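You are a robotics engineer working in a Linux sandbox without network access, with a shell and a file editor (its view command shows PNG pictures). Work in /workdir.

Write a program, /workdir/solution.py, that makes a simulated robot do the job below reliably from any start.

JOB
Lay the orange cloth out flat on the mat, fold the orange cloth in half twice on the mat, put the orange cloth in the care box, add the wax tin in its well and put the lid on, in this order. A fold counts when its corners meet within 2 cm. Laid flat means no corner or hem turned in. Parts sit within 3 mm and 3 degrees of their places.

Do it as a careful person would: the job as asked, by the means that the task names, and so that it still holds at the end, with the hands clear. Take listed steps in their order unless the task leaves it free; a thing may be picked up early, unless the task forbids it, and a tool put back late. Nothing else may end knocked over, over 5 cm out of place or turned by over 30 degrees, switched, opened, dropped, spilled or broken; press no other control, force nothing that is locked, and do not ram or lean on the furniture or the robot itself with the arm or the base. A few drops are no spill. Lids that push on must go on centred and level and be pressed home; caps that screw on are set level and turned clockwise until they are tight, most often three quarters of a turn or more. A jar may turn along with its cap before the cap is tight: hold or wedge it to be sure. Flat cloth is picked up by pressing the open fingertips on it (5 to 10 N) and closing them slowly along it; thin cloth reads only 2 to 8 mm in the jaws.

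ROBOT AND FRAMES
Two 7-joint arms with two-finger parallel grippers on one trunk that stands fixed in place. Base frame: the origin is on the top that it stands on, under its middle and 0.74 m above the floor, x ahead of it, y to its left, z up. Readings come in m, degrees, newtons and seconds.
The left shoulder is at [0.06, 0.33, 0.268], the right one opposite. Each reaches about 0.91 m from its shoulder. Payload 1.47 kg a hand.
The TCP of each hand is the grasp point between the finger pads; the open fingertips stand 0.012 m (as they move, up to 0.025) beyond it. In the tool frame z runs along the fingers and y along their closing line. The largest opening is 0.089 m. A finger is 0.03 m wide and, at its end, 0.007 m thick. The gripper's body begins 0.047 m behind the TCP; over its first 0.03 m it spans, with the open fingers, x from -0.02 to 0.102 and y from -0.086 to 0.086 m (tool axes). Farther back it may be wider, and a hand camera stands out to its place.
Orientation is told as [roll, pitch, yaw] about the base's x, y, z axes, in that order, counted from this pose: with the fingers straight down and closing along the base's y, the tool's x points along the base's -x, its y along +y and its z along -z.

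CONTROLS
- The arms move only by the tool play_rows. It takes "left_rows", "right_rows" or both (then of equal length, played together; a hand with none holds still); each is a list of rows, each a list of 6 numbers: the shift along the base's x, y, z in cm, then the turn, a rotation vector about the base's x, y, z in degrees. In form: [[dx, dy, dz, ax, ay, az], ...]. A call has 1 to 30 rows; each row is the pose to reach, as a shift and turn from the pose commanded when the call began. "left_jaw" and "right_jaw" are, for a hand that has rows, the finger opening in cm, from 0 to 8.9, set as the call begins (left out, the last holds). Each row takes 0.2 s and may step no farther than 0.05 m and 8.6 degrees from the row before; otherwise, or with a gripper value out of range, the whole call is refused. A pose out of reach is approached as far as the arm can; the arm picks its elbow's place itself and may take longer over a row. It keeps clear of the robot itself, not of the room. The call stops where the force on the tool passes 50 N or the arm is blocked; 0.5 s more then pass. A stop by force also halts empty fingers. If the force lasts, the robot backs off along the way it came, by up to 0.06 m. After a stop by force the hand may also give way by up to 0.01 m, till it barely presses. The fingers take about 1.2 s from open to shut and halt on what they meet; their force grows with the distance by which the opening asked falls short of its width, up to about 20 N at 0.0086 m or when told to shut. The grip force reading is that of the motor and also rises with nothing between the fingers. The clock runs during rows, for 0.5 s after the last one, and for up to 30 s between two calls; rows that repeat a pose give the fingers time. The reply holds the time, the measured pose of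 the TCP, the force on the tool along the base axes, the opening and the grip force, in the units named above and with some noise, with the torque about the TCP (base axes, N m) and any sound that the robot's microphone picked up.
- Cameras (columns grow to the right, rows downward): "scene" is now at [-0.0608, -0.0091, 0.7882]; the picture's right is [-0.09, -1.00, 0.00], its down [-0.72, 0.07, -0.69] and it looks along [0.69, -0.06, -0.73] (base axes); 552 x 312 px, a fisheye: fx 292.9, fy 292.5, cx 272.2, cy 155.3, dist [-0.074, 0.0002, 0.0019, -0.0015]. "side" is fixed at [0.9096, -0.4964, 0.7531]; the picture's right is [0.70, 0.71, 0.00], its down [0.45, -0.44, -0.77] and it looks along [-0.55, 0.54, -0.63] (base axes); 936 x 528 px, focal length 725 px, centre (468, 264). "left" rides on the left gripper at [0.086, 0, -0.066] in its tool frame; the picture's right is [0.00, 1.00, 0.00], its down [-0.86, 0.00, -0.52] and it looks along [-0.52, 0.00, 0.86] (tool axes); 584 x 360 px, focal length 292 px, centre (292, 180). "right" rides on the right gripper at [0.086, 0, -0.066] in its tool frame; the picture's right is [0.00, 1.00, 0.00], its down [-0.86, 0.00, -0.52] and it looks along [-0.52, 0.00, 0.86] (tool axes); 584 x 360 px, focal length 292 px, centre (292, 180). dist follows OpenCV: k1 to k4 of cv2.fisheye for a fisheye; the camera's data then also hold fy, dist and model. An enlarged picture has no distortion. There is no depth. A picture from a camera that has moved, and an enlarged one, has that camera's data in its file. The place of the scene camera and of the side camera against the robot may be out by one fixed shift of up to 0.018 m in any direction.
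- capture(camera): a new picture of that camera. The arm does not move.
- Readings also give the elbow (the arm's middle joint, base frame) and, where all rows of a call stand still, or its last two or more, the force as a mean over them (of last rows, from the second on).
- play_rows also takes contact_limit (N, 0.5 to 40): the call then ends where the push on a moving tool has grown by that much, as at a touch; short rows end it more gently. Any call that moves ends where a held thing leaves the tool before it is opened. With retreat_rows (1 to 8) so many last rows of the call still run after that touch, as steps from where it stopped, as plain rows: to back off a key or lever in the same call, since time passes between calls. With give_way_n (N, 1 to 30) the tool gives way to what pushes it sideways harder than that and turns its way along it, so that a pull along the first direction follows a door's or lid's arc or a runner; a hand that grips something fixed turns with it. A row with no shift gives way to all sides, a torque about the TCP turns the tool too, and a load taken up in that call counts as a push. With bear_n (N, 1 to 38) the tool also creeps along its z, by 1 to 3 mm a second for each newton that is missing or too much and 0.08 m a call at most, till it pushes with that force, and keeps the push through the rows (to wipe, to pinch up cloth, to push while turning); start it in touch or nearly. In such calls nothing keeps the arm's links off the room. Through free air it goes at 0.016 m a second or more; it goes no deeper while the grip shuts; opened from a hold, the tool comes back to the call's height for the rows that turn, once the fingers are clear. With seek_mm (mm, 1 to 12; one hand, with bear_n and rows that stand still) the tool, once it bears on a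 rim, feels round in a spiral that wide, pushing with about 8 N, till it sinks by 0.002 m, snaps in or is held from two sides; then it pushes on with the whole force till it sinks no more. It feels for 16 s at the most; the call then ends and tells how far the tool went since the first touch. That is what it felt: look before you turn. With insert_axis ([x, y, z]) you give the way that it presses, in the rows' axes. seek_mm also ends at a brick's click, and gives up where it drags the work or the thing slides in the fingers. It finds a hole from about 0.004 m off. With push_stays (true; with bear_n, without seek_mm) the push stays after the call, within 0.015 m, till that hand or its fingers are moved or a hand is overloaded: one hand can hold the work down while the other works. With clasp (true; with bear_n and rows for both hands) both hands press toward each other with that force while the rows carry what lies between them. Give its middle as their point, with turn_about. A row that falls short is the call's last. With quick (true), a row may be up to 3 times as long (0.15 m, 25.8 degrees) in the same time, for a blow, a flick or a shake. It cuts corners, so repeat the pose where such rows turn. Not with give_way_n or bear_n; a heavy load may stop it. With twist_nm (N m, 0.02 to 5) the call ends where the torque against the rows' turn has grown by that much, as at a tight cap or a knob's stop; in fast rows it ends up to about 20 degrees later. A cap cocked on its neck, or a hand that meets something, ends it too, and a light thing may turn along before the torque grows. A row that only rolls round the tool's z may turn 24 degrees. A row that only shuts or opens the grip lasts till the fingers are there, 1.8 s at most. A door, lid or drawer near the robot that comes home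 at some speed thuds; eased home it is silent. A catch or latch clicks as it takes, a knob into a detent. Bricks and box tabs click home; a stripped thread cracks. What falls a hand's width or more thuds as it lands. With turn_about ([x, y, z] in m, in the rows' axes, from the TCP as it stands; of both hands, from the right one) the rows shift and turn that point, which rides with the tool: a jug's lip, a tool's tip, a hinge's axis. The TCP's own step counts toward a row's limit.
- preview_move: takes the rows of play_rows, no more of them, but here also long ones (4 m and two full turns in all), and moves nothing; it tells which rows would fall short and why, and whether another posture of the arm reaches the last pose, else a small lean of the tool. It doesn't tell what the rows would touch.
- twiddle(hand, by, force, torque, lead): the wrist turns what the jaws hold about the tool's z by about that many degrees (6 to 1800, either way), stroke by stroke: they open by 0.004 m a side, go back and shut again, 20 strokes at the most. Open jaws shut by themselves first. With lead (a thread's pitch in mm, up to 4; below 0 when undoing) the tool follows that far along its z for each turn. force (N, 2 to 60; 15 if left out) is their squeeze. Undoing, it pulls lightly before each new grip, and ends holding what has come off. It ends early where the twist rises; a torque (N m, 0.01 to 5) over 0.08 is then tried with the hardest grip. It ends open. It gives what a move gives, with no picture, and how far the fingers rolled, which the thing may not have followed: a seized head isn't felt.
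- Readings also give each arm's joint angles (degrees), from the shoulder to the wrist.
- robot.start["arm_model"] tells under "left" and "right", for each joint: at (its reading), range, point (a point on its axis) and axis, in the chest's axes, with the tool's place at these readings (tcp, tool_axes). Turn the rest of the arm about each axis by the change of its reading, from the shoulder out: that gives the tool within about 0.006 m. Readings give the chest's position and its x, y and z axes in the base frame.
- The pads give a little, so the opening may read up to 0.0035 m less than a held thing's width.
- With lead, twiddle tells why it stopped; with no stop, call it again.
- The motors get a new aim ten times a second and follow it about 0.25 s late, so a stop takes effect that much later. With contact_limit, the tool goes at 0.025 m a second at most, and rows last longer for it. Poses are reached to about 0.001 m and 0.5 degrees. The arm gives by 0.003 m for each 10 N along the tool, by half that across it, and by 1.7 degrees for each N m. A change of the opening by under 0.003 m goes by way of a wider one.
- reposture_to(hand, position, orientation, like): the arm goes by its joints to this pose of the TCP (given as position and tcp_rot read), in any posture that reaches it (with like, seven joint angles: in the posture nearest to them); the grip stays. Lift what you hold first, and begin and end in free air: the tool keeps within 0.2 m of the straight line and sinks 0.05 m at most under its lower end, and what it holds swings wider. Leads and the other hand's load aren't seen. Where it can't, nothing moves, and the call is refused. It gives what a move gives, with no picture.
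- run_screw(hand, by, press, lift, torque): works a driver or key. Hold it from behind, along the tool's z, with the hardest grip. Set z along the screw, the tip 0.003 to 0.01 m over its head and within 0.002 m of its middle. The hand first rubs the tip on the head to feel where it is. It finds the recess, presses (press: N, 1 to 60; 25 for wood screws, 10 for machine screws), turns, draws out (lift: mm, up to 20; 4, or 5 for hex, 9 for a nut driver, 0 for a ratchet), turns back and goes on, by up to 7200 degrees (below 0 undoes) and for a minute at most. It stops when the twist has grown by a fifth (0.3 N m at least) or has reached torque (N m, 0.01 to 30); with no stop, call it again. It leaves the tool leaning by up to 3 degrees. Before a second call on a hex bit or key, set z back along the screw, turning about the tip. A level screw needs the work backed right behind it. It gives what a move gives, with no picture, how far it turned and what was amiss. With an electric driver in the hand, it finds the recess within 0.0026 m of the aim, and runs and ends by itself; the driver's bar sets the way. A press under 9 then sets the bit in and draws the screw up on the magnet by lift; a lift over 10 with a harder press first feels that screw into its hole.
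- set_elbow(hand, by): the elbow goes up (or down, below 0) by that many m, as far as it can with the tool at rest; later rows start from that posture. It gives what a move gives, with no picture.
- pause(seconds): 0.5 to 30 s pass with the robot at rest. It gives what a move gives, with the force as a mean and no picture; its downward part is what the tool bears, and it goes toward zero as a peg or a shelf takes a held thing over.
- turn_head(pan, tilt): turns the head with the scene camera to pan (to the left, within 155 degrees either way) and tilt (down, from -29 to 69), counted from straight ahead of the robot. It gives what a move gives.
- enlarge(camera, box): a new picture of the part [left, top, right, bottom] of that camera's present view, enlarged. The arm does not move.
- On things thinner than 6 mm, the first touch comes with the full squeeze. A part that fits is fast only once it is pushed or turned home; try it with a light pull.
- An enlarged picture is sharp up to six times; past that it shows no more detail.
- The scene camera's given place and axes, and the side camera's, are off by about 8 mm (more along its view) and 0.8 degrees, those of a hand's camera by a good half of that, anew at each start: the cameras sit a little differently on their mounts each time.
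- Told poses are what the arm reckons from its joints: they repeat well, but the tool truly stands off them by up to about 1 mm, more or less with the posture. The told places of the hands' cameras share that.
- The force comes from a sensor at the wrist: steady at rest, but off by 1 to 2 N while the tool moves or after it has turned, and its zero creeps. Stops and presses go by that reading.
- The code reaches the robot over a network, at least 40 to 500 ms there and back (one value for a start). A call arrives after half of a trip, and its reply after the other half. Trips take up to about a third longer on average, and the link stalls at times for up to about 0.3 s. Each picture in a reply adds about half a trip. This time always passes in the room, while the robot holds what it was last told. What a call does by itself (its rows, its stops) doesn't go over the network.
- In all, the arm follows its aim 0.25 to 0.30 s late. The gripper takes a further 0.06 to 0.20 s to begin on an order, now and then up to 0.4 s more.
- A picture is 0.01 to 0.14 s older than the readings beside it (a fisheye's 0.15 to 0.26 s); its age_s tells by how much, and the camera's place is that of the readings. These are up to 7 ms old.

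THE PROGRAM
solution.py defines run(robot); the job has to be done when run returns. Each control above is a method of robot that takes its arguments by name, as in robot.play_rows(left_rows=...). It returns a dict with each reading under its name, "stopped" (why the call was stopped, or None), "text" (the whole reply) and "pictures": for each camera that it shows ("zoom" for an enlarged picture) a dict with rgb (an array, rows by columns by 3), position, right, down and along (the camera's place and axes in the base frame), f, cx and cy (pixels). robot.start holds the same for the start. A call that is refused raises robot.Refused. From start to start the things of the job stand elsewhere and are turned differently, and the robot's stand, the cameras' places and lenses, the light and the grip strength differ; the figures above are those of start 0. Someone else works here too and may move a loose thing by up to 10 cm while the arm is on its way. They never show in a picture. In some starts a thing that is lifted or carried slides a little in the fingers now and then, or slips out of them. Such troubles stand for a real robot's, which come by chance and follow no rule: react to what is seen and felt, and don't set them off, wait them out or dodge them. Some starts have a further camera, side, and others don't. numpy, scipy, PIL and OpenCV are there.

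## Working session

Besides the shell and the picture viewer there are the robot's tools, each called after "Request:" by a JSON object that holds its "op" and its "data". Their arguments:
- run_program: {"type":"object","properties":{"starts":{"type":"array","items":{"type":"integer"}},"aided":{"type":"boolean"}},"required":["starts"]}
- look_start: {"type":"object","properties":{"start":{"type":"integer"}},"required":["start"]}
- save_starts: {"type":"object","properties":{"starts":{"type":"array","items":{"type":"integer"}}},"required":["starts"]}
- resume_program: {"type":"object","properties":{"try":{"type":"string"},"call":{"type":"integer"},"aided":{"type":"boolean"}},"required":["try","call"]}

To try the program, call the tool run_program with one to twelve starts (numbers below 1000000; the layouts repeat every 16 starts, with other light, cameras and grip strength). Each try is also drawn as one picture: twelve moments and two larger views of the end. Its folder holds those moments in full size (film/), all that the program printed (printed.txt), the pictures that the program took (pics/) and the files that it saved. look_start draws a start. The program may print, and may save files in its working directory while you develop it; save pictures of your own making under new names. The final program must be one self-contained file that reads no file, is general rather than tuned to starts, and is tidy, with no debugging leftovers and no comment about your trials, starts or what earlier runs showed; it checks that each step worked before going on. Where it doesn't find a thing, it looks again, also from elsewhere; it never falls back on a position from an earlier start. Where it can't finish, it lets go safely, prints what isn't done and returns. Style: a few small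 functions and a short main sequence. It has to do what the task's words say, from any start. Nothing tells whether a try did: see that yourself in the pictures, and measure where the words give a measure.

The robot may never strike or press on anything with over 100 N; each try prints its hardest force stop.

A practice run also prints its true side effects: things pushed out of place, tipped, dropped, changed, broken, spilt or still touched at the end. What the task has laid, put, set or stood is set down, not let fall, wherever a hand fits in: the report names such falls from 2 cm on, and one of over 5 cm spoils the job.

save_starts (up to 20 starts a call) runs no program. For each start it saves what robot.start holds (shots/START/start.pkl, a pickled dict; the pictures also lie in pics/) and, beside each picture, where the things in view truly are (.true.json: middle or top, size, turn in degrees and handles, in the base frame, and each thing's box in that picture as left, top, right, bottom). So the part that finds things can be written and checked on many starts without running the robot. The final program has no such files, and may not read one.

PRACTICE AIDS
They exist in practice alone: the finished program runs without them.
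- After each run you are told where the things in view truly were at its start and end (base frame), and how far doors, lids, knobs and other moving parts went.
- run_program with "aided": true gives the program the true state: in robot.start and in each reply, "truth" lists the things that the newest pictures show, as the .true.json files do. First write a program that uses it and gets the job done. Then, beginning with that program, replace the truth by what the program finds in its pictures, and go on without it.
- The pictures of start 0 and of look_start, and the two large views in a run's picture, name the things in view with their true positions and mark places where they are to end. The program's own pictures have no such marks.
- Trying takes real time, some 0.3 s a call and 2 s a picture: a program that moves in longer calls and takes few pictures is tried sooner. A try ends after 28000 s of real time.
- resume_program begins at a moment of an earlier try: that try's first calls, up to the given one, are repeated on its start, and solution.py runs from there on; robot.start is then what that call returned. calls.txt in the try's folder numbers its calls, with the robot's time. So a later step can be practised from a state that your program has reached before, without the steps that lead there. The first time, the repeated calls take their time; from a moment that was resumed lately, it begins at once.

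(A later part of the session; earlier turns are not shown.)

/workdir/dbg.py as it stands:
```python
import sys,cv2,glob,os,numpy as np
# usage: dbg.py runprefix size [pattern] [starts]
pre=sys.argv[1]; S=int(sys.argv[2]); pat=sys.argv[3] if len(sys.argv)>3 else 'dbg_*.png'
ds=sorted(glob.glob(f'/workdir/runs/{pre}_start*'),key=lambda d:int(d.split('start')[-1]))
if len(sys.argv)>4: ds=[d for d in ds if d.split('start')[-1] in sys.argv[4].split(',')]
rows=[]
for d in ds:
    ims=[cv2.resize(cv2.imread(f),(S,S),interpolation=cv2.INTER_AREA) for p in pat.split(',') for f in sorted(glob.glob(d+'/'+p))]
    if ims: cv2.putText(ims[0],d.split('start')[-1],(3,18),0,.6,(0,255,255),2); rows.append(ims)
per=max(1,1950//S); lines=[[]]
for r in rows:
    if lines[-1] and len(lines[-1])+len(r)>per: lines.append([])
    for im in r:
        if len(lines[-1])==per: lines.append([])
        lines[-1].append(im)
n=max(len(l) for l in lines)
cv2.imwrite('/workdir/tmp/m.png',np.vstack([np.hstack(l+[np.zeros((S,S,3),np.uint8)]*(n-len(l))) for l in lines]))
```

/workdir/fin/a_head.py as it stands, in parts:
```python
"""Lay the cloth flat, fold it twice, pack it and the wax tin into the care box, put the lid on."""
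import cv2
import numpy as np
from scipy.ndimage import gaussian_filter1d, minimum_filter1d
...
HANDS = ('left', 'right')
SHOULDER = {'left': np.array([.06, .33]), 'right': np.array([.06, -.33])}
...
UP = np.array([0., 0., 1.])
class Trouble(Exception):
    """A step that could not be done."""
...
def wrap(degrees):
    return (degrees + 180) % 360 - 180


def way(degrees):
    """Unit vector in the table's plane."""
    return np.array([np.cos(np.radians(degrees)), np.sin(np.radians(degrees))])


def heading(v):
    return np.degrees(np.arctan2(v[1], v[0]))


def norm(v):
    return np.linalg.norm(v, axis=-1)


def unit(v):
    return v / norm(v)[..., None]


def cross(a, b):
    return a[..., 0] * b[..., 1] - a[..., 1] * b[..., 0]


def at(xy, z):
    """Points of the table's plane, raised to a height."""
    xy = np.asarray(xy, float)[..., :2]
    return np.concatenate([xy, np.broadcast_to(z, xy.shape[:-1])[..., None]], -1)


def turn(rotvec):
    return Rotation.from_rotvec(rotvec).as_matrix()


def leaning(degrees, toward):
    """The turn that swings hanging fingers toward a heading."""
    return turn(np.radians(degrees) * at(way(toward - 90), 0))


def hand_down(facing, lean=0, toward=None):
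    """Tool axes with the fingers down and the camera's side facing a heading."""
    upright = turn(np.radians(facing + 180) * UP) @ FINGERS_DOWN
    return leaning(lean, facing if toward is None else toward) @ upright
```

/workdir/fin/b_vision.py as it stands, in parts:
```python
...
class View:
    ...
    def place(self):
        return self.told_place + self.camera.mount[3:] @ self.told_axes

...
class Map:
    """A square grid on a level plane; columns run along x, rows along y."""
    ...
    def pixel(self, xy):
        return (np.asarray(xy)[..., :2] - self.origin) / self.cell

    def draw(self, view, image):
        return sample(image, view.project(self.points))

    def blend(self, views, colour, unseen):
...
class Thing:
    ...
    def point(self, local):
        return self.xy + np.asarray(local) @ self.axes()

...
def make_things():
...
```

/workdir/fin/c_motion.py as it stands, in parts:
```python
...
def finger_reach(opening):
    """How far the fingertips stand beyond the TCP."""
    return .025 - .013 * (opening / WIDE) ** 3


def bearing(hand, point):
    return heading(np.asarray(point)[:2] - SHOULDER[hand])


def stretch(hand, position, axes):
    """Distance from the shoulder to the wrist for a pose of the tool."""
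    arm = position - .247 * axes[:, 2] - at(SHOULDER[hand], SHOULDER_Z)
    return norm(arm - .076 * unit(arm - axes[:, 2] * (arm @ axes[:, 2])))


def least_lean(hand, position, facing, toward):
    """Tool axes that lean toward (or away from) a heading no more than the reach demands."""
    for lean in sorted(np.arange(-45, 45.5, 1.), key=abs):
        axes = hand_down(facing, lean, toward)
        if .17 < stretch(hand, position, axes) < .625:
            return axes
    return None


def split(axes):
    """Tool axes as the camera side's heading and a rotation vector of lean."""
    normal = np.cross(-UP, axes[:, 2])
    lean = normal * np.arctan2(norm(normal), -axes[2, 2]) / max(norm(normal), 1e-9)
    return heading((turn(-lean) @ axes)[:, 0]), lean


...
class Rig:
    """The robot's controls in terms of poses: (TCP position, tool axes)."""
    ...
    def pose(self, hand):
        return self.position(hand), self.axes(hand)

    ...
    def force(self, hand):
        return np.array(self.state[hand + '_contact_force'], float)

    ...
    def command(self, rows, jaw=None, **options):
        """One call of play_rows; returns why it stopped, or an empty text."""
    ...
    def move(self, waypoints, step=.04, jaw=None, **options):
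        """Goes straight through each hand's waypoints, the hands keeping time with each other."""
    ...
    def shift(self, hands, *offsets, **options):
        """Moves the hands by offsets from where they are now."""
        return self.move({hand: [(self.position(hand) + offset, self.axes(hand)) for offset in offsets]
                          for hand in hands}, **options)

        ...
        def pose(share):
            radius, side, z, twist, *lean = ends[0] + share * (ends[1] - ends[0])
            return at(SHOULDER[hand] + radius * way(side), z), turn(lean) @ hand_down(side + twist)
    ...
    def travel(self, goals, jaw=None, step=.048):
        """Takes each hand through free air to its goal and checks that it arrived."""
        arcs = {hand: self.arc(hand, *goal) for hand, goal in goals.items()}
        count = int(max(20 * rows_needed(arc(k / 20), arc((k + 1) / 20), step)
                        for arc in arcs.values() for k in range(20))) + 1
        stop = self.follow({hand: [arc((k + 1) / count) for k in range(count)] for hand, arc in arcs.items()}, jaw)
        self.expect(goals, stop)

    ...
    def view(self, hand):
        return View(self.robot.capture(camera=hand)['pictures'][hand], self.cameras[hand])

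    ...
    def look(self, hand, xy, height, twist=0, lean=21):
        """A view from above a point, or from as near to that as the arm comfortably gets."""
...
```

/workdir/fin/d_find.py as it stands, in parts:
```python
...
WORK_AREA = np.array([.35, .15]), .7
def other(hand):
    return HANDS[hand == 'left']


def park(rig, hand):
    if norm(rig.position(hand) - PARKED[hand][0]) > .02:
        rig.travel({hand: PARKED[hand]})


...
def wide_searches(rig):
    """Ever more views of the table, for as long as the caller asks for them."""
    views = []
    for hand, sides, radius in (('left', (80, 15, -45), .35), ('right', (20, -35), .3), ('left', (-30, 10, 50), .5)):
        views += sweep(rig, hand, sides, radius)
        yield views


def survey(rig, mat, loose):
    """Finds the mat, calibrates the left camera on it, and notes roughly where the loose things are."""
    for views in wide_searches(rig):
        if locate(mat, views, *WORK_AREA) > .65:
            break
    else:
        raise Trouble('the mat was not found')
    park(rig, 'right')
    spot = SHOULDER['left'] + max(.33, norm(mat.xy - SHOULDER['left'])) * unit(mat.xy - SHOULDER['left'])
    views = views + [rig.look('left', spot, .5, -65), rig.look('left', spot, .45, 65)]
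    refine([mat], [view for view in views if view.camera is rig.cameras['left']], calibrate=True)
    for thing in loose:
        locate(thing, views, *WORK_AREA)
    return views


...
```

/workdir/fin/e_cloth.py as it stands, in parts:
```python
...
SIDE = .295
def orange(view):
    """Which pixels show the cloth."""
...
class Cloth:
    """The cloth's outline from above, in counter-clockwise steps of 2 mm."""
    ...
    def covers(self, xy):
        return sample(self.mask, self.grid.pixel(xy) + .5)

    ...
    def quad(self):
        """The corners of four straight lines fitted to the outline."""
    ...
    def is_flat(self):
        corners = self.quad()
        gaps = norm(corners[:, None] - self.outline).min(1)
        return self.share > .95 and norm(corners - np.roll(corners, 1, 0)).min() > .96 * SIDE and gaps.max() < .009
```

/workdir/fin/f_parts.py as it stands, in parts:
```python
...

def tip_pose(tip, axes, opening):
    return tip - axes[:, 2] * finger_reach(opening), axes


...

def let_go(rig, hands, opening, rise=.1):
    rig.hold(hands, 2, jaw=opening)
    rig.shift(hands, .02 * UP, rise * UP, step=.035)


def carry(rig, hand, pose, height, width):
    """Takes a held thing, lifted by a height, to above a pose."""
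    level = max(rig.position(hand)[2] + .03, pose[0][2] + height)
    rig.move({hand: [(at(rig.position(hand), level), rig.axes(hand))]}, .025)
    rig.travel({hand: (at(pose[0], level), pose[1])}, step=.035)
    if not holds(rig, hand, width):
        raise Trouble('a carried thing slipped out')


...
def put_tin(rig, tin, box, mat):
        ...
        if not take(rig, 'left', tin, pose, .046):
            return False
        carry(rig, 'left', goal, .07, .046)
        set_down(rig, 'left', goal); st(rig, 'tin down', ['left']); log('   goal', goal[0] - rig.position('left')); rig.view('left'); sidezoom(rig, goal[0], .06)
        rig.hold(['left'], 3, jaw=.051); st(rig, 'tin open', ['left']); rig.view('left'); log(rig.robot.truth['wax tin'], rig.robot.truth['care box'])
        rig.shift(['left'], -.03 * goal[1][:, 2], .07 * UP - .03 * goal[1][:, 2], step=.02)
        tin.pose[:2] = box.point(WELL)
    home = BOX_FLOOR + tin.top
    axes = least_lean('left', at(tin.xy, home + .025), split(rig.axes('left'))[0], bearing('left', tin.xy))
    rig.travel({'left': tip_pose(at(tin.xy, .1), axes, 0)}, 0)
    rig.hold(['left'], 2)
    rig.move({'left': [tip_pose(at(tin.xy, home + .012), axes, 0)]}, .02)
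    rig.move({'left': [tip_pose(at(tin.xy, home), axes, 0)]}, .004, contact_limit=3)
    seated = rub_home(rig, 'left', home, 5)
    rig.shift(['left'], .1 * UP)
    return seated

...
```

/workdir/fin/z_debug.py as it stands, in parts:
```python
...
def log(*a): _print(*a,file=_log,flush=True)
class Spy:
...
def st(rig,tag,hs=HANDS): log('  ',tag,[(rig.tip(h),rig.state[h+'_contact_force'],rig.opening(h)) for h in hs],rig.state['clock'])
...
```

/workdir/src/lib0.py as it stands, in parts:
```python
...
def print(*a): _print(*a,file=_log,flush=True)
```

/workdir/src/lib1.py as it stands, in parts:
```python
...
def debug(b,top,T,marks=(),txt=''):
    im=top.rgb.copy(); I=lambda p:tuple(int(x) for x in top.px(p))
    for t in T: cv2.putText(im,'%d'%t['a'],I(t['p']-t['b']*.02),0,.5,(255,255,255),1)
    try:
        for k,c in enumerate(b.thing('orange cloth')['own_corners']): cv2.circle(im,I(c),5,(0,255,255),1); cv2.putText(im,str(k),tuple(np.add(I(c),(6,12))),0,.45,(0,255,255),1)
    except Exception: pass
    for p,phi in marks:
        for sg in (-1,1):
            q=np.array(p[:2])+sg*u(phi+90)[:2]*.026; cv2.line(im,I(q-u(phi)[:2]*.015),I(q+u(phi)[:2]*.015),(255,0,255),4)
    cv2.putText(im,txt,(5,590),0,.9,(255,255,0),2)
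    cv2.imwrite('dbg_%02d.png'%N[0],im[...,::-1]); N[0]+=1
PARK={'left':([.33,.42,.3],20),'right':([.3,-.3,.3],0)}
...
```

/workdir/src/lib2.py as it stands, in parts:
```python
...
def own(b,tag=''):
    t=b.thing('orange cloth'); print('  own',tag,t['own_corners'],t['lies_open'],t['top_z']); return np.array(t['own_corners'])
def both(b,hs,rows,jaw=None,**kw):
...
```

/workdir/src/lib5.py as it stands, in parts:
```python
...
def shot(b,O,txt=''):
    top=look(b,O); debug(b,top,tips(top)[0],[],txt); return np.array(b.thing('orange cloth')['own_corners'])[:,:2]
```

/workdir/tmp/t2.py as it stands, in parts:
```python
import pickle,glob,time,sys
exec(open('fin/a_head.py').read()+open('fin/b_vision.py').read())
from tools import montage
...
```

View /workdir/tmp/m.png

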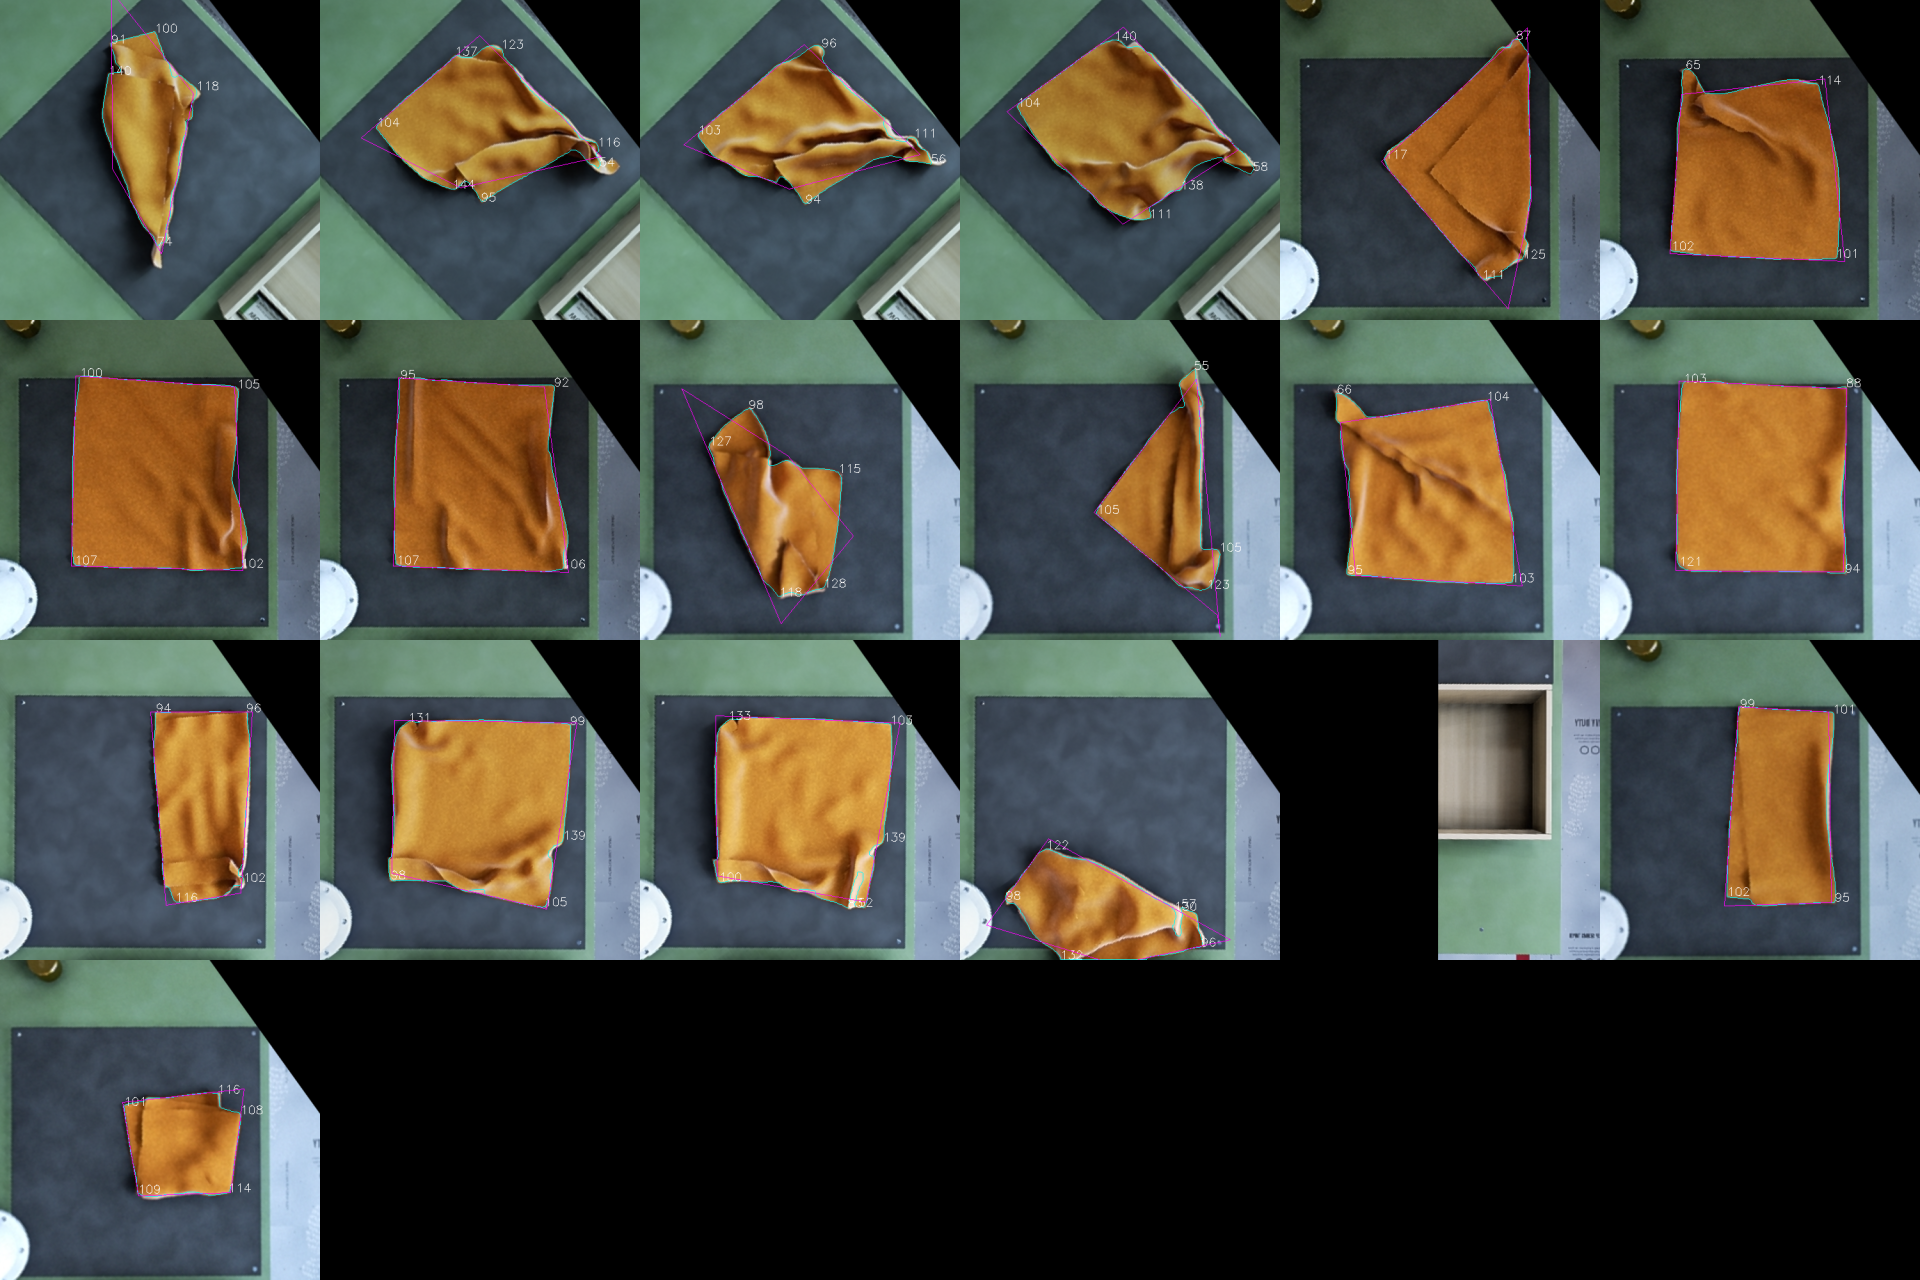

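```bash
cd /workdir && python3 - <<'EOF'
import re
s=open('fin/c_motion.py').read()
s=s.replace('''def least_lean(hand, position, facing, toward):
    """Tool axes that lean toward (or away from) a heading no more than the reach demands."""
    for lean in sorted(np.arange(-45, 45.5, 1.), key=abs):
        axes = hand_down(facing, lean, toward)
        if .17 < stretch(hand, position, axes) < .625:
            return axes
    return None
''','''def leaned(hand, tip, axes, toward=None, most=50):
    """Tool axes, leaning toward or away from a heading no more than the reach to a point demands, or None."""
    for lean in sorted(range(-most, most + 1), key=abs):
        tilted = leaning(lean, bearing(hand, tip) if toward is None else toward) @ axes
        if .17 < stretch(hand, tip_pose(tip, tilted)[0], tilted) < .625:
            return tilted
    return None
''')
s=s.replace('''def bearing(hand, point):''','''def tip_pose(tip, axes, opening=0):
    return tip - axes[:, 2] * finger_reach(opening), axes


def bearing(hand, point):''')
s+='''def let_go(rig, hands, opening, rise=.1):
    rig.hold(hands, 2, jaw=opening)
    rig.shift(hands, .02 * UP, rise * UP, step=.035)


def press(rig, hands, force):
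    for _ in range(4):
        rig.hold(hands, 2, bear_n=force)
        if all(rig.force(hand)[2] > .55 * force for hand in hands):
            return


'''
open('fin/c_motion.py','w').write(s)
s=open('fin/f_parts.py').read()
for name in ('tip_pose','let_go','press'):
    s=re.sub(r'def %s\(.*?\n\n\n'%name,'',s,flags=re.S,count=1)
s=s.replace("least_lean('left', at(tin.xy, home + .025), split(rig.axes('left'))[0], bearing('left', tin.xy))","leaned('left', at(tin.xy, home), hand_down(split(rig.axes('left'))[0]))")
open('fin/f_parts.py','w').write(s)
s=open('fin/d_find.py').read()
s=s.replace('''calibrate=True)
''','''calibrate=True)
    face_front(mat, views)
''')
s=s.replace('''def survey(''','''def face_front(mat, views):
    """Turns the mat's frame so that its -y side is the one at the table's edge."""
    grid = Map(mat.xy, .5, .01, 0)
    table, local = grid.blend(views, 'table', 0), mat.local(grid.points)
    beyond = [table[local @ way(side - 90) > .23].mean() + (way(mat.yaw + side - 90)[0] < 0) for side in (0, 90, 180, 270)]
    mat.pose[2] = wrap(mat.yaw + 90 * np.argmin(beyond))


def survey(''')
open('fin/d_find.py','w').write(s)
s=open('fin/a_head.py').read()
s=s.replace('import cv2\n','from itertools import permutations, product\n\nimport cv2\n')
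open('fin/a_head.py','w').write(s)
EOF
cat >> fin/e_cloth.py <<'EOF'


def spot_cloth(views):
    """Where the views show most of the cloth's colour."""
    grid = Map(*WORK_AREA, .005, .01)
    amount = cv2.GaussianBlur(sum(grid.draw(view, orange(view)) for view in views), (0, 0), 8)
    return grid.xy(np.unravel_index(amount.argmax(), amount.shape)[::-1])


def see_cloth(rig, near):
    """The cloth from straight above; the table is searched if it is not near the given place."""
    searches = wide_searches(rig)
    for _ in range(5):
        hand = 'left' if near[1] > -.04 else 'right'
        park(rig, other(hand))
        cloth = Cloth(rig.look(hand, near, .54, lean=26), near)
        if cloth.share <= .05:
            near = spot_cloth(next(searches, [cloth.view]))
        elif norm(cloth.middle - near) > .13:
            near = cloth.middle
        else:
            return cloth
    raise Trouble('the cloth was not found')


# ---------------------------------------------------------------- handling the cloth

CLOTH_TOP, TABLE_EDGE = .0045, .21
SIGNS = {'left': 1, 'right': -1}


def work_spot(mat):
    """The place on the mat, near its middle, where both hands work with ease."""
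    away = mat.xy - SHOULDER['left']
    return mat.xy + np.clip(max(0, .4 - norm(away)) * unit(away), -.035, .035)


def pitched(hand, xy, facing):
    """Tool axes that put both fingertips on the table, or None."""
    return leaned(hand, at(xy, CLOTH_TOP), hand_down(facing), facing, 32)


def touch_down(rig, grips, opening, force):
    """Presses the open fingertips on the cloth; grips gives each hand's place and tool axes."""
    def poses(gap):
        return {hand: tip_pose(at(xy, CLOTH_TOP + gap + .015 * abs(axes[2, 0])), axes, opening)
                for hand, (xy, axes) in grips.items()}
    rig.travel(poses(.09), opening)
    rig.move({hand: [pose] for hand, pose in poses(.04).items()}, .03)
    rig.move({hand: [pose] for hand, pose in poses(.002).items()}, .01, contact_limit=9)
    if max(rig.tip(hand)[2] for hand in grips) > .03:
        rig.shift(grips, .1 * UP)
        raise Trouble('something is in the way of the fingers')
    press(rig, grips, force)


def has_cloth(rig, hands):
    return all(.001 < rig.opening(hand) < .025 for hand in hands)


def pinch(rig, grips, opening):
    """Gathers cloth between the fingers; tells whether every hand has some."""
    touch_down(rig, grips, opening, 9)
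    rig.hold(grips, 4, jaw=0, bear_n=9); st(rig, 'pinch', grips)
    if has_cloth(rig, grips):
        return True
    let_go(rig, grips, opening)
    return False


class Hold:
    """One or two hands that hold the cloth and carry it as one."""

    def __init__(self, rig, hands, upright=False):
        self.rig, self.hands = rig, list(hands)
        self.middle = np.mean([rig.tip(hand)[:2] for hand in hands], 0)
        self.line = heading(rig.tip('left') - rig.tip('right'))
        self.axes = {hand: hand_down(split(rig.axes(hand))[0]) if upright else rig.axes(hand) for hand in hands}
        self.span = self.spacing()

    def spacing(self):
        return norm(self.rig.tip('left') - self.rig.tip('right')) * (len(self.hands) - 1)

    def go(self, keys, step=.035, **options):
        """Each key is a place, a height, a turn about the vertical and a further tilt as a matrix."""
        waypoints = {hand: [] for hand in self.hands}
        for (xy, z, spin, tilt), hand in product(keys, self.hands):
            tip = at(xy + SIGNS[hand] * self.span / 2 * way(self.line + spin), z)
            axes = leaned(hand, tip, tilt @ turn(np.radians(spin) * UP) @ self.axes[hand])
            if axes is None:
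                raise Trouble(f'the {hand} hand cannot reach that far with the cloth')
            waypoints[hand].append(tip_pose(tip, axes))
        return self.rig.move(waypoints, step, **options)

    def lift(self, xy, z, spin):
        self.go([(self.middle + share * (xy - self.middle), height * z, share * spin, np.eye(3))
                 for share, height in ((0, .15), (.2, .55), (.5, .85), (.75, 1), (1, 1))], .045)

    def tighten(self, xy, z, spin, most):
        """Draws the hands apart until the cloth between them is taut."""
        self.span = most
        self.go([(xy, z, spin, np.eye(3))], .005, contact_limit=1.5)
        self.span = self.spacing() - .005

    def lay(self, end, toward, spin, profile):
        """Lays the hanging cloth down; the profile gives the way left to go, the height and the roll."""
        self.go([(end - left * way(toward), z, spin, leaning(roll, toward)) for left, z, roll in profile])

    def release(self, opening, toward):
        self.rig.hold(self.hands, 2, jaw=opening)
        self.rig.shift(self.hands, *(at(reach * way(toward), z) for reach, z in ((.045, .012), (.05, .1))), step=.025)


# ---------------------------------------------------------------- laying the cloth flat

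def grip_choices(cloth, mat, hand, tip, facings, opening):
    """Ways to pinch the cloth near a tip, as (cost, place, facing, tool axes), the best first."""
    places = Map(tip, .08, .003, 0).points[..., :2].reshape(-1, 2)
    feet = np.array(list(product((-.013, 0, .013), (-opening / 2 - .005, -opening / 2, opening / 2, opening / 2 + .005))))
    choices = []
    for facing in facings:
        prints = places[:, None] + feet @ np.array([way(facing), way(facing + 90)])
        footing = cloth.covers(prints) * (mat.local(prints)[..., 1] > .005 - TABLE_EDGE)
        costs = norm(places - tip) / .03 + 12 * (1 - footing.mean(1))
        xy = places[costs.argmin()]
        axes = pitched(hand, xy, facing)
        if axes is not None and abs(wrap(facing - bearing(hand, xy))) < 140:
            choices.append((costs.min() + 2.5 * abs(axes[2, 0]), xy, facing, axes))
    return sorted(choices, key=lambda choice: choice[0])


def pair_grips(cloth, mat, tips, neat, opening):
    """Grips for both hands near two tips that let them turn the line between them to the table's edge."""
    line, spot = heading(tips['left'] - tips['right']), work_spot(mat)

    def room(hand, facing):
        inward = way(facing - line) * -SIGNS[hand]
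        return max(.06, .12 * max(inward[0], 0) + .086 * abs(inward[1]))

    def choices(hand):
        twists = [twist for twist in range(0, 360, 180 if neat else 30)
                  if abs(wrap(mat.yaw + twist - bearing(hand, spot))) < 135]
        return grip_choices(cloth, mat, hand, tips[hand], line + np.array(twists), opening)

    plans = [(left[0] + right[0] + .3 * np.abs(np.sin(np.radians([left[2] - line, right[2] - line]))).sum(), left, right)
             for left, right in product(choices('left'), choices('right'))
             if norm(left[1] - right[1]) > .01 + room('left', left[2]) + room('right', right[2])]
    cost, left, right = min(plans, key=lambda plan: plan[0], default=(99, None, None))
    return {'left': left[1::2], 'right': right[1::2]} if cost < 7 else None


def trail(rig, cloth, mat, handled, chance):
    """Lifts the cloth by one tip and draws it out on the mat, which brings a corner to its trailing end."""
    def cost(tip, angle):
        return angle / 40 - norm(tip - np.mean(handled or [cloth.middle], 0)) / .05 + chance.normal(0, .3)
    for tip, _ in sorted(cloth.tips(), key=lambda tip: cost(*tip)):
        for hand in ('right', 'left'):
            choices = grip_choices(cloth, mat, hand, tip, range(0, 360, 20), .05)
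            if choices and choices[0][0] < 3.5:
                break
        else:
            continue
        grip = {hand: choices[0][1::2]}; dbg(rig, cloth, grip, .05, 'trail')
        park(rig, other(hand))
        if not pinch(rig, grip, .05):
            return handled
        toward = (mat.yaw + 90) / 2
        end = work_spot(mat) + .15 * way(toward)
        rig.shift([hand], .2 * UP)
        start = at(end - .42 * way(toward), .45)
        rig.travel({hand: tip_pose(start, leaned(hand, start, hand_down(bearing(hand, end))))})
        Hold(rig, [hand], upright=True).lay(end, toward, 0, ((.36, .38, 0), (.2, .2, 0), (.07, .07, 0), (0, .015, 0)))
        let_go(rig, [hand], .04)
        return [end]
    raise Trouble('the cloth is out of reach')


def spread(rig, mat, grips, opening, reach):
    """Hangs the cloth between both hands and lays it down toward the table's edge; returns where they let go."""
    if not pinch(rig, grips, opening):
        return []
    hold, toward = Hold(rig, HANDS, upright=True), mat.yaw - 90
    spin, end = wrap(mat.yaw - hold.line), mat.point([mat.local(work_spot(mat))[0], -reach])
    hold.span -= .004
    hold.lift(end - .3 * way(toward), .32, spin); span0 = hold.span
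    hold.tighten(end - .3 * way(toward), .32, spin, .37); log('   span', span0, hold.span); st(rig, 'taut')
    hold.lay(end, toward, spin, ((.3, .25, 0), (.22, .195, 0), (.14, .13, 0), (.07, .065, 0), (.02, .025, 0),
                                 (0, .004 if reach > TABLE_EDGE else .014, 0)))
    handled = [rig.tip(hand)[:2] for hand in HANDS]
    hold.release(.03, toward)
    return handled


def pair_plans(cloth, mat, handled, chance):
    """Pairs of tips that may be two corners, as (cost, kind, tips), the likeliest first."""
    tips = [(tip, angle) for tip, angle in cloth.tips() if mat.local(tip)[1] > .012 - TABLE_EDGE]
    plans = []
    for (right, right_angle), (left, left_angle) in permutations(tips, 2):
        length, angles = norm(left - right), np.array([right_angle, left_angle])
        if abs(wrap(heading(left - right) - (mat.yaw + 90) / 2)) > 85:
            continue
        offsets = cross(unit(left - right), cloth.outline - right)
        bulge = min(offsets.max(), -offsets.min())
        doubt = np.maximum(angles - 108, 0).sum() / 20 + chance.normal(0, .2)
        doubt += .7 * sum(norm(tip - place) < .08 for tip in (left, right) for place in handled)
        neat = cloth.share > .68 and length > .27 and bulge < .015 and abs(angles - 100).max() < 18
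        pair = {'left': left, 'right': right}
        plans.append((doubt + abs(length - .29) / .04 + bulge / .03 - .5 * neat, 'hem' if neat else 'side', pair))
        if cloth.share < .55:
            plans.append((doubt + 1.2 + max(0, .38 - length) / .03, 'diagonal', pair))
    return sorted((plan for plan in plans if plan[0] < 3.3), key=lambda plan: plan[0])


def draw_in(rig, cloth, mat):
    """Slides a cloth whose far hem hangs over the table's edge on to the mat."""
    corners = cloth.quad()
    right, left = sorted(corners[np.argsort(mat.local(corners)[:, 1])[2:]], key=lambda corner: mat.local(corner)[0])
    gaps = norm(np.array([right, left])[:, None] - cloth.outline).min(1)
    if norm(left - right) < .96 * SIDE or gaps.max() > .009 or cloth.share < .6:
        return False
    along, front = unit(left - right), way(mat.yaw - 90)
    slide = ((work_spot(mat) - (left + right) / 2) @ front - SIDE / 2) * front
    places = {'left': left - .06 * along + .032 * front, 'right': right + .06 * along + .032 * front}
    grips = {hand: (xy, leaned(hand, at(xy + slide, 0), hand_down(mat.yaw - 90), mat.yaw - 90)) for hand, xy in places.items()}
    dbg(rig, cloth, grips, .07, 'draw')
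    touch_down(rig, grips, .07, 6)
    rig.command({hand: [[*100 * share * slide, 0, 0, 0, 0] for share in np.linspace(.1, 1, 10)] for hand in HANDS}, bear_n=6); st(rig, 'drawn')
    rig.shift(HANDS, .1 * UP)
    return True


def lay_flat(rig, mat, near, chance):
    """Works on the cloth until it lies flat on the mat."""
    handled, overhanging = [], False
    for _ in range(12):
        cloth = see_cloth(rig, near)
        if cloth.is_flat() and abs(mat.local(cloth.outline)).max() < mat.half[0] + .003:
            dbg(rig, cloth, {}, 0, 'FLAT')
            return cloth
        near = work_spot(mat)
        if overhanging and draw_in(rig, cloth, mat):
            handled, overhanging = [], False
            continue
        for cost, kind, tips in pair_plans(cloth, mat, handled, chance) if norm(cloth.middle - near) < .18 else []:
            opening = .06 if kind == 'hem' else .05
            grips = pair_grips(cloth, mat, tips, kind == 'hem', opening)
            if grips:
                dbg(rig, cloth, grips, opening, '%s %.1f' % (kind, cost))
                handled = spread(rig, mat, grips, opening, {'hem': .23, 'side': .17, 'diagonal': .15}[kind])
                overhanging = kind == 'hem' and bool(handled)
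                break
        else:
            handled, overhanging = trail(rig, cloth, mat, handled, chance), False
    raise Trouble('the cloth did not come to lie flat')


EOF
cat >> fin/z_debug.py <<'EOF'
_N=[0]
def own(rig,tag=''):
    t=rig.robot.truth.get('orange cloth')
    if not t: return None
    c=np.array(t['own_corners']); log('   own',tag,t['own_corners'],t['lies_open'],t['top_z']); return c
def dbg(rig,cloth,grips,w,txt,half=.27):
    g=Map(cloth.middle,half,.001,.005); im=np.ascontiguousarray(g.draw(cloth.view,cloth.view.rgb)[::-1,::-1].transpose(1,0,2))
    I=lambda p:tuple((g.size-1-g.pixel(p)[::-1]).round().astype(int).tolist())
    for t,a in cloth.tips(): cv2.putText(im,'%d'%a,I(t),0,.6,(255,255,255),2)
    log('#%d call %d t %.0f'%(_N[0],rig.robot.n,rig.state['clock']),txt,'share %.3f'%cloth.share); c=own(rig)
    if cloth.share>.6: q=cloth.quad(); log('   quad',norm(q-np.roll(q,1,0)),norm(q[:,None]-cloth.outline).min(1))
    if c is not None:
        for k,p in enumerate(c): cv2.circle(im,I(p),6,(0,255,255),2)
    for h,(p,R) in grips.items():
        x,y=unit(R[:2,0]),unit(R[:2,1])
        for sg in (-1,1): cv2.line(im,I(p+sg*y*(w/2+.0035)-x*.015),I(p+sg*y*(w/2+.0035)+x*.015),(255,0,255) if h=='left' else (60,120,255),6)
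    cv2.putText(im,txt,(5,g.size-10),0,1.3,(255,255,0),3)
    cv2.imwrite('dbg_%02d.png'%_N[0],im[...,::-1]); _N[0]+=1
EOF
cat > src/g1.py <<'EOF'
def run(robot):
    rig=Rig(Spy(robot)); mat,box,lid,tin=make_things()
    views=survey(rig,mat,[box,lid,tin]); log('mat',mat.pose,rig.cameras['left'].mount.tolist(),rig.cameras['left'].greens[0])
    chance=np.random.default_rng(0)
    try: lay_flat(rig,mat,spot_cloth(views),chance); print('flat',_N[0],rig.state['clock'])
    except Trouble as e: log('TROUBLE',e); print(e)
EOF
./mk.sh fin/a_head.py fin/b_vision.py fin/c_motion.py fin/d_find.py fin/e_cloth.py fin/z_debug.py src/g1.py
```

```text
09:18:51
```

Request:
{"op": "run_program", "data": {"starts": [0,1,4,5,9,12], "aided": true}}

```text
start 0: the program ran to its end; ended at 470 s after 179 calls; force stops 0; side effects: none; picture: runs/027_start0/film.png
truly, at the start (base frame, m): orange cloth middle [0.223, -0.203, 0.02], its own corners [[0.155, -0.285, 0.001], [0.232, -0.215, 0.001], [0.22, -0.117, 0.001], [0.168, -0.154, 0.034]], 22% lying open; mat top [0.403, 0.064, 0.003], turned 45.0 degrees; care box top [0.681, 0.245, 0.005], turned 45.0 degrees; wax tin middle [0.056, -0.077, 0.016], turned 25.0 degrees; box lid middle [0.394, 0.484, 0.02], turned -58.0 degrees; oil flask middle [0.57, 0.312, 0.018], turned 45.0 degrees
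truly, at the end (base frame, m): orange cloth middle [0.46, -0.003, 0.01], its own corners [[0.435, -0.129, 0.039], [0.596, 0.0, 0.022], [0.411, 0.131, 0.006], [0.286, -0.008, 0.004]], 57% lying open; mat top [0.403, 0.064, 0.003], turned 45.0 degrees; care box top [0.681, 0.245, 0.005], turned 45.0 degrees; wax tin middle [0.056, -0.077, 0.016], turned 25.0 degrees; box lid middle [0.394, 0.484, 0.02], turned -58.0 degrees; care box middle [0.66, 0.266, 0.028], turned 45.0 degrees; oil flask middle [0.57, 0.312, 0.018], turned 45.0 degrees
the cloth did not come to lie flat

start 1: the program ran to its end; ended at 444 s after 160 calls; force stops 0; side effects: none; picture: runs/027_start1/film.png
truly, at the start (base frame, m): orange cloth middle [0.193, -0.182, 0.018], its own corners [[0.171, -0.296, 0.004], [0.229, -0.208, 0.002], [0.15, -0.085, 0.001], [0.113, -0.187, 0.023]], 25% lying open; mat top [0.403, 0.064, 0.003], turned 45.0 degrees; care box top [0.681, 0.245, 0.005], turned 45.0 degrees; wax tin middle [0.107, -0.023, 0.016], turned 157.0 degrees; box lid middle [0.485, 0.556, 0.02], turned -18.0 degrees; oil flask middle [0.57, 0.312, 0.018], turned 45.0 degrees; care box middle [0.66, 0.266, 0.028], turned 45.0 degrees
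truly, at the end (base frame, m): orange cloth middle [0.438, 0.047, 0.005], its own corners [[0.437, 0.257, 0.004], [0.632, 0.044, 0.016], [0.44, -0.161, 0.008], [0.236, 0.043, 0.004]], 97% lying open; mat top [0.403, 0.064, 0.003], turned 45.0 degrees; care box top [0.681, 0.245, 0.005], turned 45.0 degrees; wax tin middle [0.107, -0.023, 0.016], turned 157.0 degrees; box lid middle [0.485, 0.556, 0.02], turned -18.0 degrees
flat 12 443.7

start 4: the program ran to its end; ended at 395 s after 152 calls; force stops 0; side effects: none; picture: runs/027_start4/film.png
truly, at the start (base frame, m): orange cloth middle [0.379, -0.179, 0.02], its own corners [[0.411, -0.291, 0.001], [0.414, -0.195, 0.004], [0.278, -0.149, 0.001], [0.458, -0.134, 0.001]], 28% lying open; mat top [0.29, 0.18, 0.003], turned 90.0 degrees; care box top [0.358, 0.505, 0.005], turned 90.0 degrees; wax tin middle [0.108, -0.1, 0.016], turned 55.0 degrees; box lid middle [-0.012, 0.545, 0.02], turned 16.0 degrees; care box middle [0.329, 0.505, 0.028], turned 90.0 degrees; oil flask middle [0.232, 0.474, 0.018], turned 90.0 degrees
truly, at the end (base frame, m): orange cloth middle [0.326, 0.138, 0.005], its own corners [[0.483, 0.273, 0.004], [0.461, -0.015, 0.008], [0.199, -0.002, 0.004], [0.227, 0.292, 0.004]], 95% lying open; mat top [0.29, 0.18, 0.003], turned 90.0 degrees; care box top [0.358, 0.505, 0.005], turned 90.0 degrees; wax tin middle [0.108, -0.1, 0.016], turned 55.0 degrees; box lid middle [-0.012, 0.545, 0.02], turned 16.0 degrees; oil flask middle [0.232, 0.474, 0.018], turned 90.0 degrees; care box middle [0.329, 0.505, 0.028], turned 90.0 degrees
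the cloth did not come to lie flat

start 5: the program ran to its end; ended at 470 s after 178 calls; force stops 0; side effects: none; picture: runs/027_start5/film.png
truly, at the start (base frame, m): orange cloth middle [0.236, -0.235, 0.024], its own corners [[0.205, -0.338, 0.001], [0.241, -0.246, 0.006], [0.192, -0.133, 0.001], [0.259, -0.289, 0.027]], 19% lying open; mat top [0.403, 0.064, 0.003], turned 45.0 degrees; care box top [0.681, 0.245, 0.005], turned 45.0 degrees; wax tin middle [0.091, -0.183, 0.016], turned 107.0 degrees; box lid middle [0.493, 0.57, 0.02], turned -161.0 degrees; oil flask middle [0.57, 0.312, 0.018], turned 45.0 degrees; care box middle [0.66, 0.266, 0.028], turned 45.0 degrees
truly, at the end (base frame, m): orange cloth middle [0.495, -0.028, -0.008], its own corners [[0.5, 0.176, 0.008], [0.302, -0.034, 0.004], [0.464, -0.202, -0.076], [0.664, 0.008, -0.073]], 79% lying open; mat top [0.403, 0.064, 0.003], turned 45.0 degrees; care box top [0.681, 0.245, 0.005], turned 45.0 degrees; wax tin middle [0.091, -0.183, 0.016], turned 107.0 degrees; box lid middle [0.493, 0.57, 0.02], turned -161.0 degrees; care box middle [0.66, 0.266, 0.028], turned 45.0 degrees; oil flask middle [0.57, 0.312, 0.018], turned 45.0 degrees
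the cloth did not come to lie flat

start 9: the program ran to its end; ended at 164 s after 62 calls; force stops 0; side effects: care cloth is still touched; picture: runs/027_start9/film.png
truly, at the start (base frame, m): orange cloth middle [0.372, -0.189, 0.017], its own corners [[0.357, -0.3, 0.001], [0.364, -0.204, 0.001], [0.281, -0.125, 0.001], [0.492, -0.16, 0.001]], 33% lying open; mat top [0.29, 0.18, 0.003], turned 90.0 degrees; care box top [0.359, 0.505, 0.005], turned 90.0 degrees; wax tin middle [0.153, -0.107, 0.016], turned -87.0 degrees; box lid middle [0.009, 0.589, 0.02], turned 49.0 degrees; care box middle [0.329, 0.505, 0.028], turned 90.0 degrees; oil flask middle [0.233, 0.474, 0.018], turned 90.0 degrees
truly, at the end (base frame, m): orange cloth middle [0.178, 0.346, 0.03], its own corners [[0.091, 0.395, 0.012], [0.181, 0.383, 0.002], [0.166, 0.337, 0.004], [0.133, 0.313, 0.006]], 19% lying open; mat top [0.29, 0.18, 0.003], turned 90.0 degrees; care box top [0.359, 0.505, 0.005], turned 90.0 degrees; wax tin middle [0.153, -0.107, 0.016], turned -87.0 degrees; box lid middle [0.009, 0.589, 0.02], turned 49.0 degrees; oil flask middle [0.233, 0.474, 0.018], turned 90.0 degrees; care box middle [0.329, 0.505, 0.028], turned 90.0 degrees
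the right hand did not get to its place

start 12: the program ran to its end; ended at 244 s after 97 calls; force stops 0; side effects: none; picture: runs/027_start12/film.png
truly, at the start (base frame, m): orange cloth middle [0.386, -0.185, 0.018], its own corners [[0.383, -0.314, 0.006], [0.408, -0.206, 0.001], [0.292, -0.121, 0.001], [0.496, -0.148, 0.001]], 31% lying open; mat top [0.29, 0.13, 0.003], turned 90.0 degrees; care box top [0.359, 0.455, 0.005], turned 90.0 degrees; wax tin middle [0.119, -0.134, 0.016], turned 64.0 degrees; box lid middle [-0.007, 0.561, 0.02], turned 158.0 degrees; care box middle [0.329, 0.455, 0.028], turned 90.0 degrees; oil flask middle [0.233, 0.424, 0.018], turned 90.0 degrees
truly, at the end (base frame, m): orange cloth middle [0.333, 0.099, 0.004], its own corners [[0.181, 0.242, 0.004], [0.186, -0.05, 0.004], [0.484, -0.048, 0.004], [0.479, 0.249, 0.004]], 100% lying open; mat top [0.29, 0.13, 0.003], turned 90.0 degrees; care box top [0.359, 0.455, 0.005], turned 90.0 degrees; wax tin middle [0.119, -0.134, 0.016], turned 64.0 degrees; box lid middle [-0.007, 0.561, 0.02], turned 158.0 degrees
flat 8 243.7
```

```bash
cd /workdir; python3 dbg.py 027 243; for s in 0 9 12; do echo == $s; cut -c1-200 runs/027_start$s/log.txt | grep -v '^   own\|taut' | head -60; done
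```

```text
== 0
mat [ 0.4035  0.0637 44.9858] [0.0038398744141228793, -0.004641311967360098, 0.008504922735873294, 0.002734811811974018, 0.0017389478910577246, -0.004248356012051076] [-0.264  -0.1549]
#0 call 15 t 40 trail share 0.193
   pinch [(array([ 0.178 , -0.2529,  0.0135]), [-1.2, -2.1, 10.4], 0.0084)] 50.5
#1 call 28 t 71 trail share 0.280
   pinch [(array([0.406 , 0.0863, 0.006 ]), [0.5, -1.1, 8.0], 0.0068)] 86.5
#2 call 42 t 107 side 2.0 share 0.245
   pinch [(array([0.4645, 0.1861, 0.0068]), [0.5, -0.5, 8.4], 0.0127), (array([0.4268, 0.011 , 0.0076]), [3.0, 5.5, 8.3], 0.0121)] 120.4
   STOP #49 124.4 stopped in row 2 (left hand): the force on the tool changed by as much as was asked; the commanded pose now lies on the row's line
   span 0.17512420165975764 0.16862662249611052
#3 call 55 t 140 side 3.2 share 0.391
   pinch [(array([0.4022, 0.0563, 0.0043]), [-1.9, -0.5, 8.4], 0.0037), (array([ 0.4049, -0.0963,  0.006 ]), [0.7, 1.6, 7.6], 0.0028)] 155.7
   STOP #62 159.9 stopped in row 2 (left hand): the force on the tool changed by as much as was asked; the commanded pose now lies on the row's line
   span 0.1486739150038631 0.14958577822538593
#4 call 68 t 173 trail share 0.466
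   pinch [(array([0.4244, 0.0782, 0.0045]), [-0.1, -0.5, 9.0], 0.0043)] 190.4
#5 call 82 t 211 side 2.7 share 0.330
   pinch [(array([0.4433, 0.1764, 0.006 ]), [-2.0, -1.9, 9.2], 0.0047), (array([ 0.4128, -0.0617,  0.0058]), [-0.7, 2.7, 8.9], 0.0056)] 226.5
   STOP #88 227.7 stopped in row 3 (left hand): the held thing left the tool; the commanded pose is now the measured one
   span 0.23606716642338313 0.36542452441381784
#6 call 100 t 264 trail share 0.323
   pinch [(array([ 0.272 , -0.1182,  0.0024]), [-1.9, 0.7, 8.1], 0.0047)] 274.2
#7 call 113 t 294 trail share 0.243
   pinch [(array([0.4143, 0.074 , 0.0051]), [-0.2, -4.6, 9.1], 0.0043)] 312.0
#8 call 127 t 332 side 3.3 share 0.318
   pinch [(array([0.4596, 0.2014, 0.0061]), [-2.7, -2.5, 8.6], 0.0043), (array([0.3879, 0.0782, 0.0066]), [0.8, 2.7, 9.6], 0.0071)] 347.8
   STOP #134 351.6 stopped in row 2 (left hand): the force on the tool changed by as much as was asked; the commanded pose now lies on the row's line
   span 0.1385511992048839 0.13772612368506423
#9 call 143 t 375 trail share 0.431
   pinch [(array([ 0.3878, -0.0033,  0.0055]), [-2.7, 0.8, 10.2], 0.0056)] 388.5
#10 call 156 t 409 side 1.9 share 0.319
   pinch [(array([0.494 , 0.1957, 0.0049]), [-2.5, -1.1, 9.0], 0.0028), (array([ 0.4386, -0.0237,  0.0056]), [1.4, 3.1, 8.9], 0.0025)] 425.4
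   STOP #163 431.1 stopped in row 10 (left hand): the force on the tool changed by as much as was asked; the commanded pose now lies on the row's lin
   span 0.22225923793682056 0.29881124834886047
#11 call 169 t 446 side 2.2 share 0.387
   pinch [(array([0.4199, 0.0222, 0.0058]), [-0.3, -0.1, 9.1], 0.0112), (array([ 0.4151, -0.1532,  0.0053]), [-0.5, 6.5, 9.1], 0.0065)] 457.7
   STOP #176 461.9 stopped in row 2 (left hand): the force on the tool changed by as much as was asked; the commanded pose now lies on the row's line
   span 0.17146201195134925 0.17419941011798074
TROUBLE the cloth did not come to lie flat
== 9
mat [ 0.2899  0.1798 89.9671] [-0.0070820736384657424, -0.005256243818585692, 0.0016108527578621839, 0.002341506050856095, -0.003604145222999911, 0.0003720629595599115] [-0.3231 -0.193 ]
#0 call 14 t 35 trail share 0.309
   pinch [(array([ 0.3537, -0.2887,  0.0048]), [0.4, -0.2, 9.2], 0.0053)] 49.4
   STOP #20 50.6 stopped in row 3 (right hand): the held thing left the tool; the commanded pose is now the measured one
#1 call 30 t 75 trail share 0.375
   pinch [(array([ 0.3405, -0.3068,  0.0047]), [1.9, -0.9, 8.9], 0.0139)] 86.2
#2 call 43 t 106 diagonal 2.7 share 0.325
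   pinch [(array([0.3201, 0.3062, 0.0052]), [0.6, 4.4, 9.0], 0.0036), (array([0.3569, 0.057 , 0.0057]), [0.1, 0.2, 9.9], 0.0024)] 123.8
   STOP #49 125.0 stopped in row 4 (right hand): the held thing left the tool; the commanded pose is now the measured one
   span 0.2479468220591165 0.3684655917260218
#3 call 60 t 156 trail share 0.177
TROUBLE the right hand did not get to its place 
== 12
mat [ 0.2893  0.1298 89.9603] [-0.005097271915630307, -0.00011943278515236503, -0.006551101827568116, -0.0002336598944521434, 0.00392998570687188, 0.003299362554698965] [-0.2694 -0.2165]
#0 call 14 t 36 trail share 0.404
   pinch [(array([ 0.3836, -0.2676,  0.0083]), [-0.1, -0.2, 9.7], 0.0097)] 46.4
#1 call 27 t 68 side 2.0 share 0.351
   pinch [(array([0.3313, 0.2326, 0.0071]), [2.5, -1.5, 9.6], 0.014), (array([0.3151, 0.027 , 0.0048]), [-3.2, 1.1, 6.4], 0.0027)] 82.4
   STOP #34 86.8 stopped in row 5 (right hand): the force on the tool changed by as much as was asked; the commanded pose now lies on the row's lin
   span 0.20229635228246562 0.22780435483135722
#2 call 40 t 101 side 2.7 share 0.410
   pinch [(array([0.3137, 0.0805, 0.0044]), [3.1, -2.8, 9.5], 0.0035), (array([ 0.4548, -0.014 ,  0.0048]), [-4.3, -0.1, 9.8], 0.002)] 115.3
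   STOP #47 119.5 stopped in row 2 (right hand): the force on the tool changed by as much as was asked; the commanded pose now lies on the row's lin
   span 0.16585929058101026 0.165717372612744
#3 call 53 t 133 hem -0.3 share 0.806
   quad [0.2992 0.2976 0.3038 0.1872] [0.0068 0.0237 0.0008 0.0043]
   pinch [(array([0.3532, 0.2534, 0.0045]), [1.7, -1.7, 4.8], 0.0035), (array([0.2685, 0.0062, 0.0042]), [1.7, -1.8, 9.0], 0.0031)] 148.6
   STOP #60 152.6 stopped in row 3 (right hand): the force on the tool changed by as much as was asked; the commanded pose now lies on the row's lin
   span 0.2573012642014594 0.26466984609960664
#4 call 66 t 168 draw share 0.745
   quad [0.2224 0.2976 0.217  0.2935] [0.0038 0.0052 0.0029 0.0026]
   STOP #71 180.6 stopped in row 10 (left hand): the arm was blocked (hand on the other arm); the commanded pose is now the measured one
   drawn [(array([0.233 , 0.1178, 0.0306]), [1.0, 2.4, 0.0], 0.0694), (array([ 0.22  , -0.0083,  0.0041]), [-0.4, -2.9, 2.8], 0.071)] 180.6
#5 call 75 t 188 hem -0.2 share 0.987
   quad [0.289  0.3008 0.296  0.2882] [0.0022 0.0062 0.0071 0.0014]
   pinch [(array([0.2544, 0.2116, 0.0061]), [-1.1, 1.3, 7.1], 0.0027), (array([ 0.2346, -0.0457,  0.0043]), [0.1, -2.6, 15.2], 0.0031)] 204.9
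   STOP #82 209.5 stopped in row 3 (right hand): the force on the tool changed by as much as was asked; the commanded pose now lies on the row's lin
   span 0.25413313203183036 0.26359467651607765
#6 call 88 t 224 draw share 0.734
   quad [0.2167 0.2995 0.2147 0.2923] [0.0045 0.0043 0.0021 0.0029]
   drawn [(array([0.2081, 0.1849, 0.0072]), [2.7, -0.1, 2.7], 0.0706), (array([0.2142, 0.0086, 0.0047]), [6.0, -0.5, 7.4], 0.0706)] 235.8
#7 call 97 t 244 FLAT share 1.020
   quad [0.2994 0.2944 0.2992 0.2993] [0.0033 0.0024 0.0036 0.0027]
```

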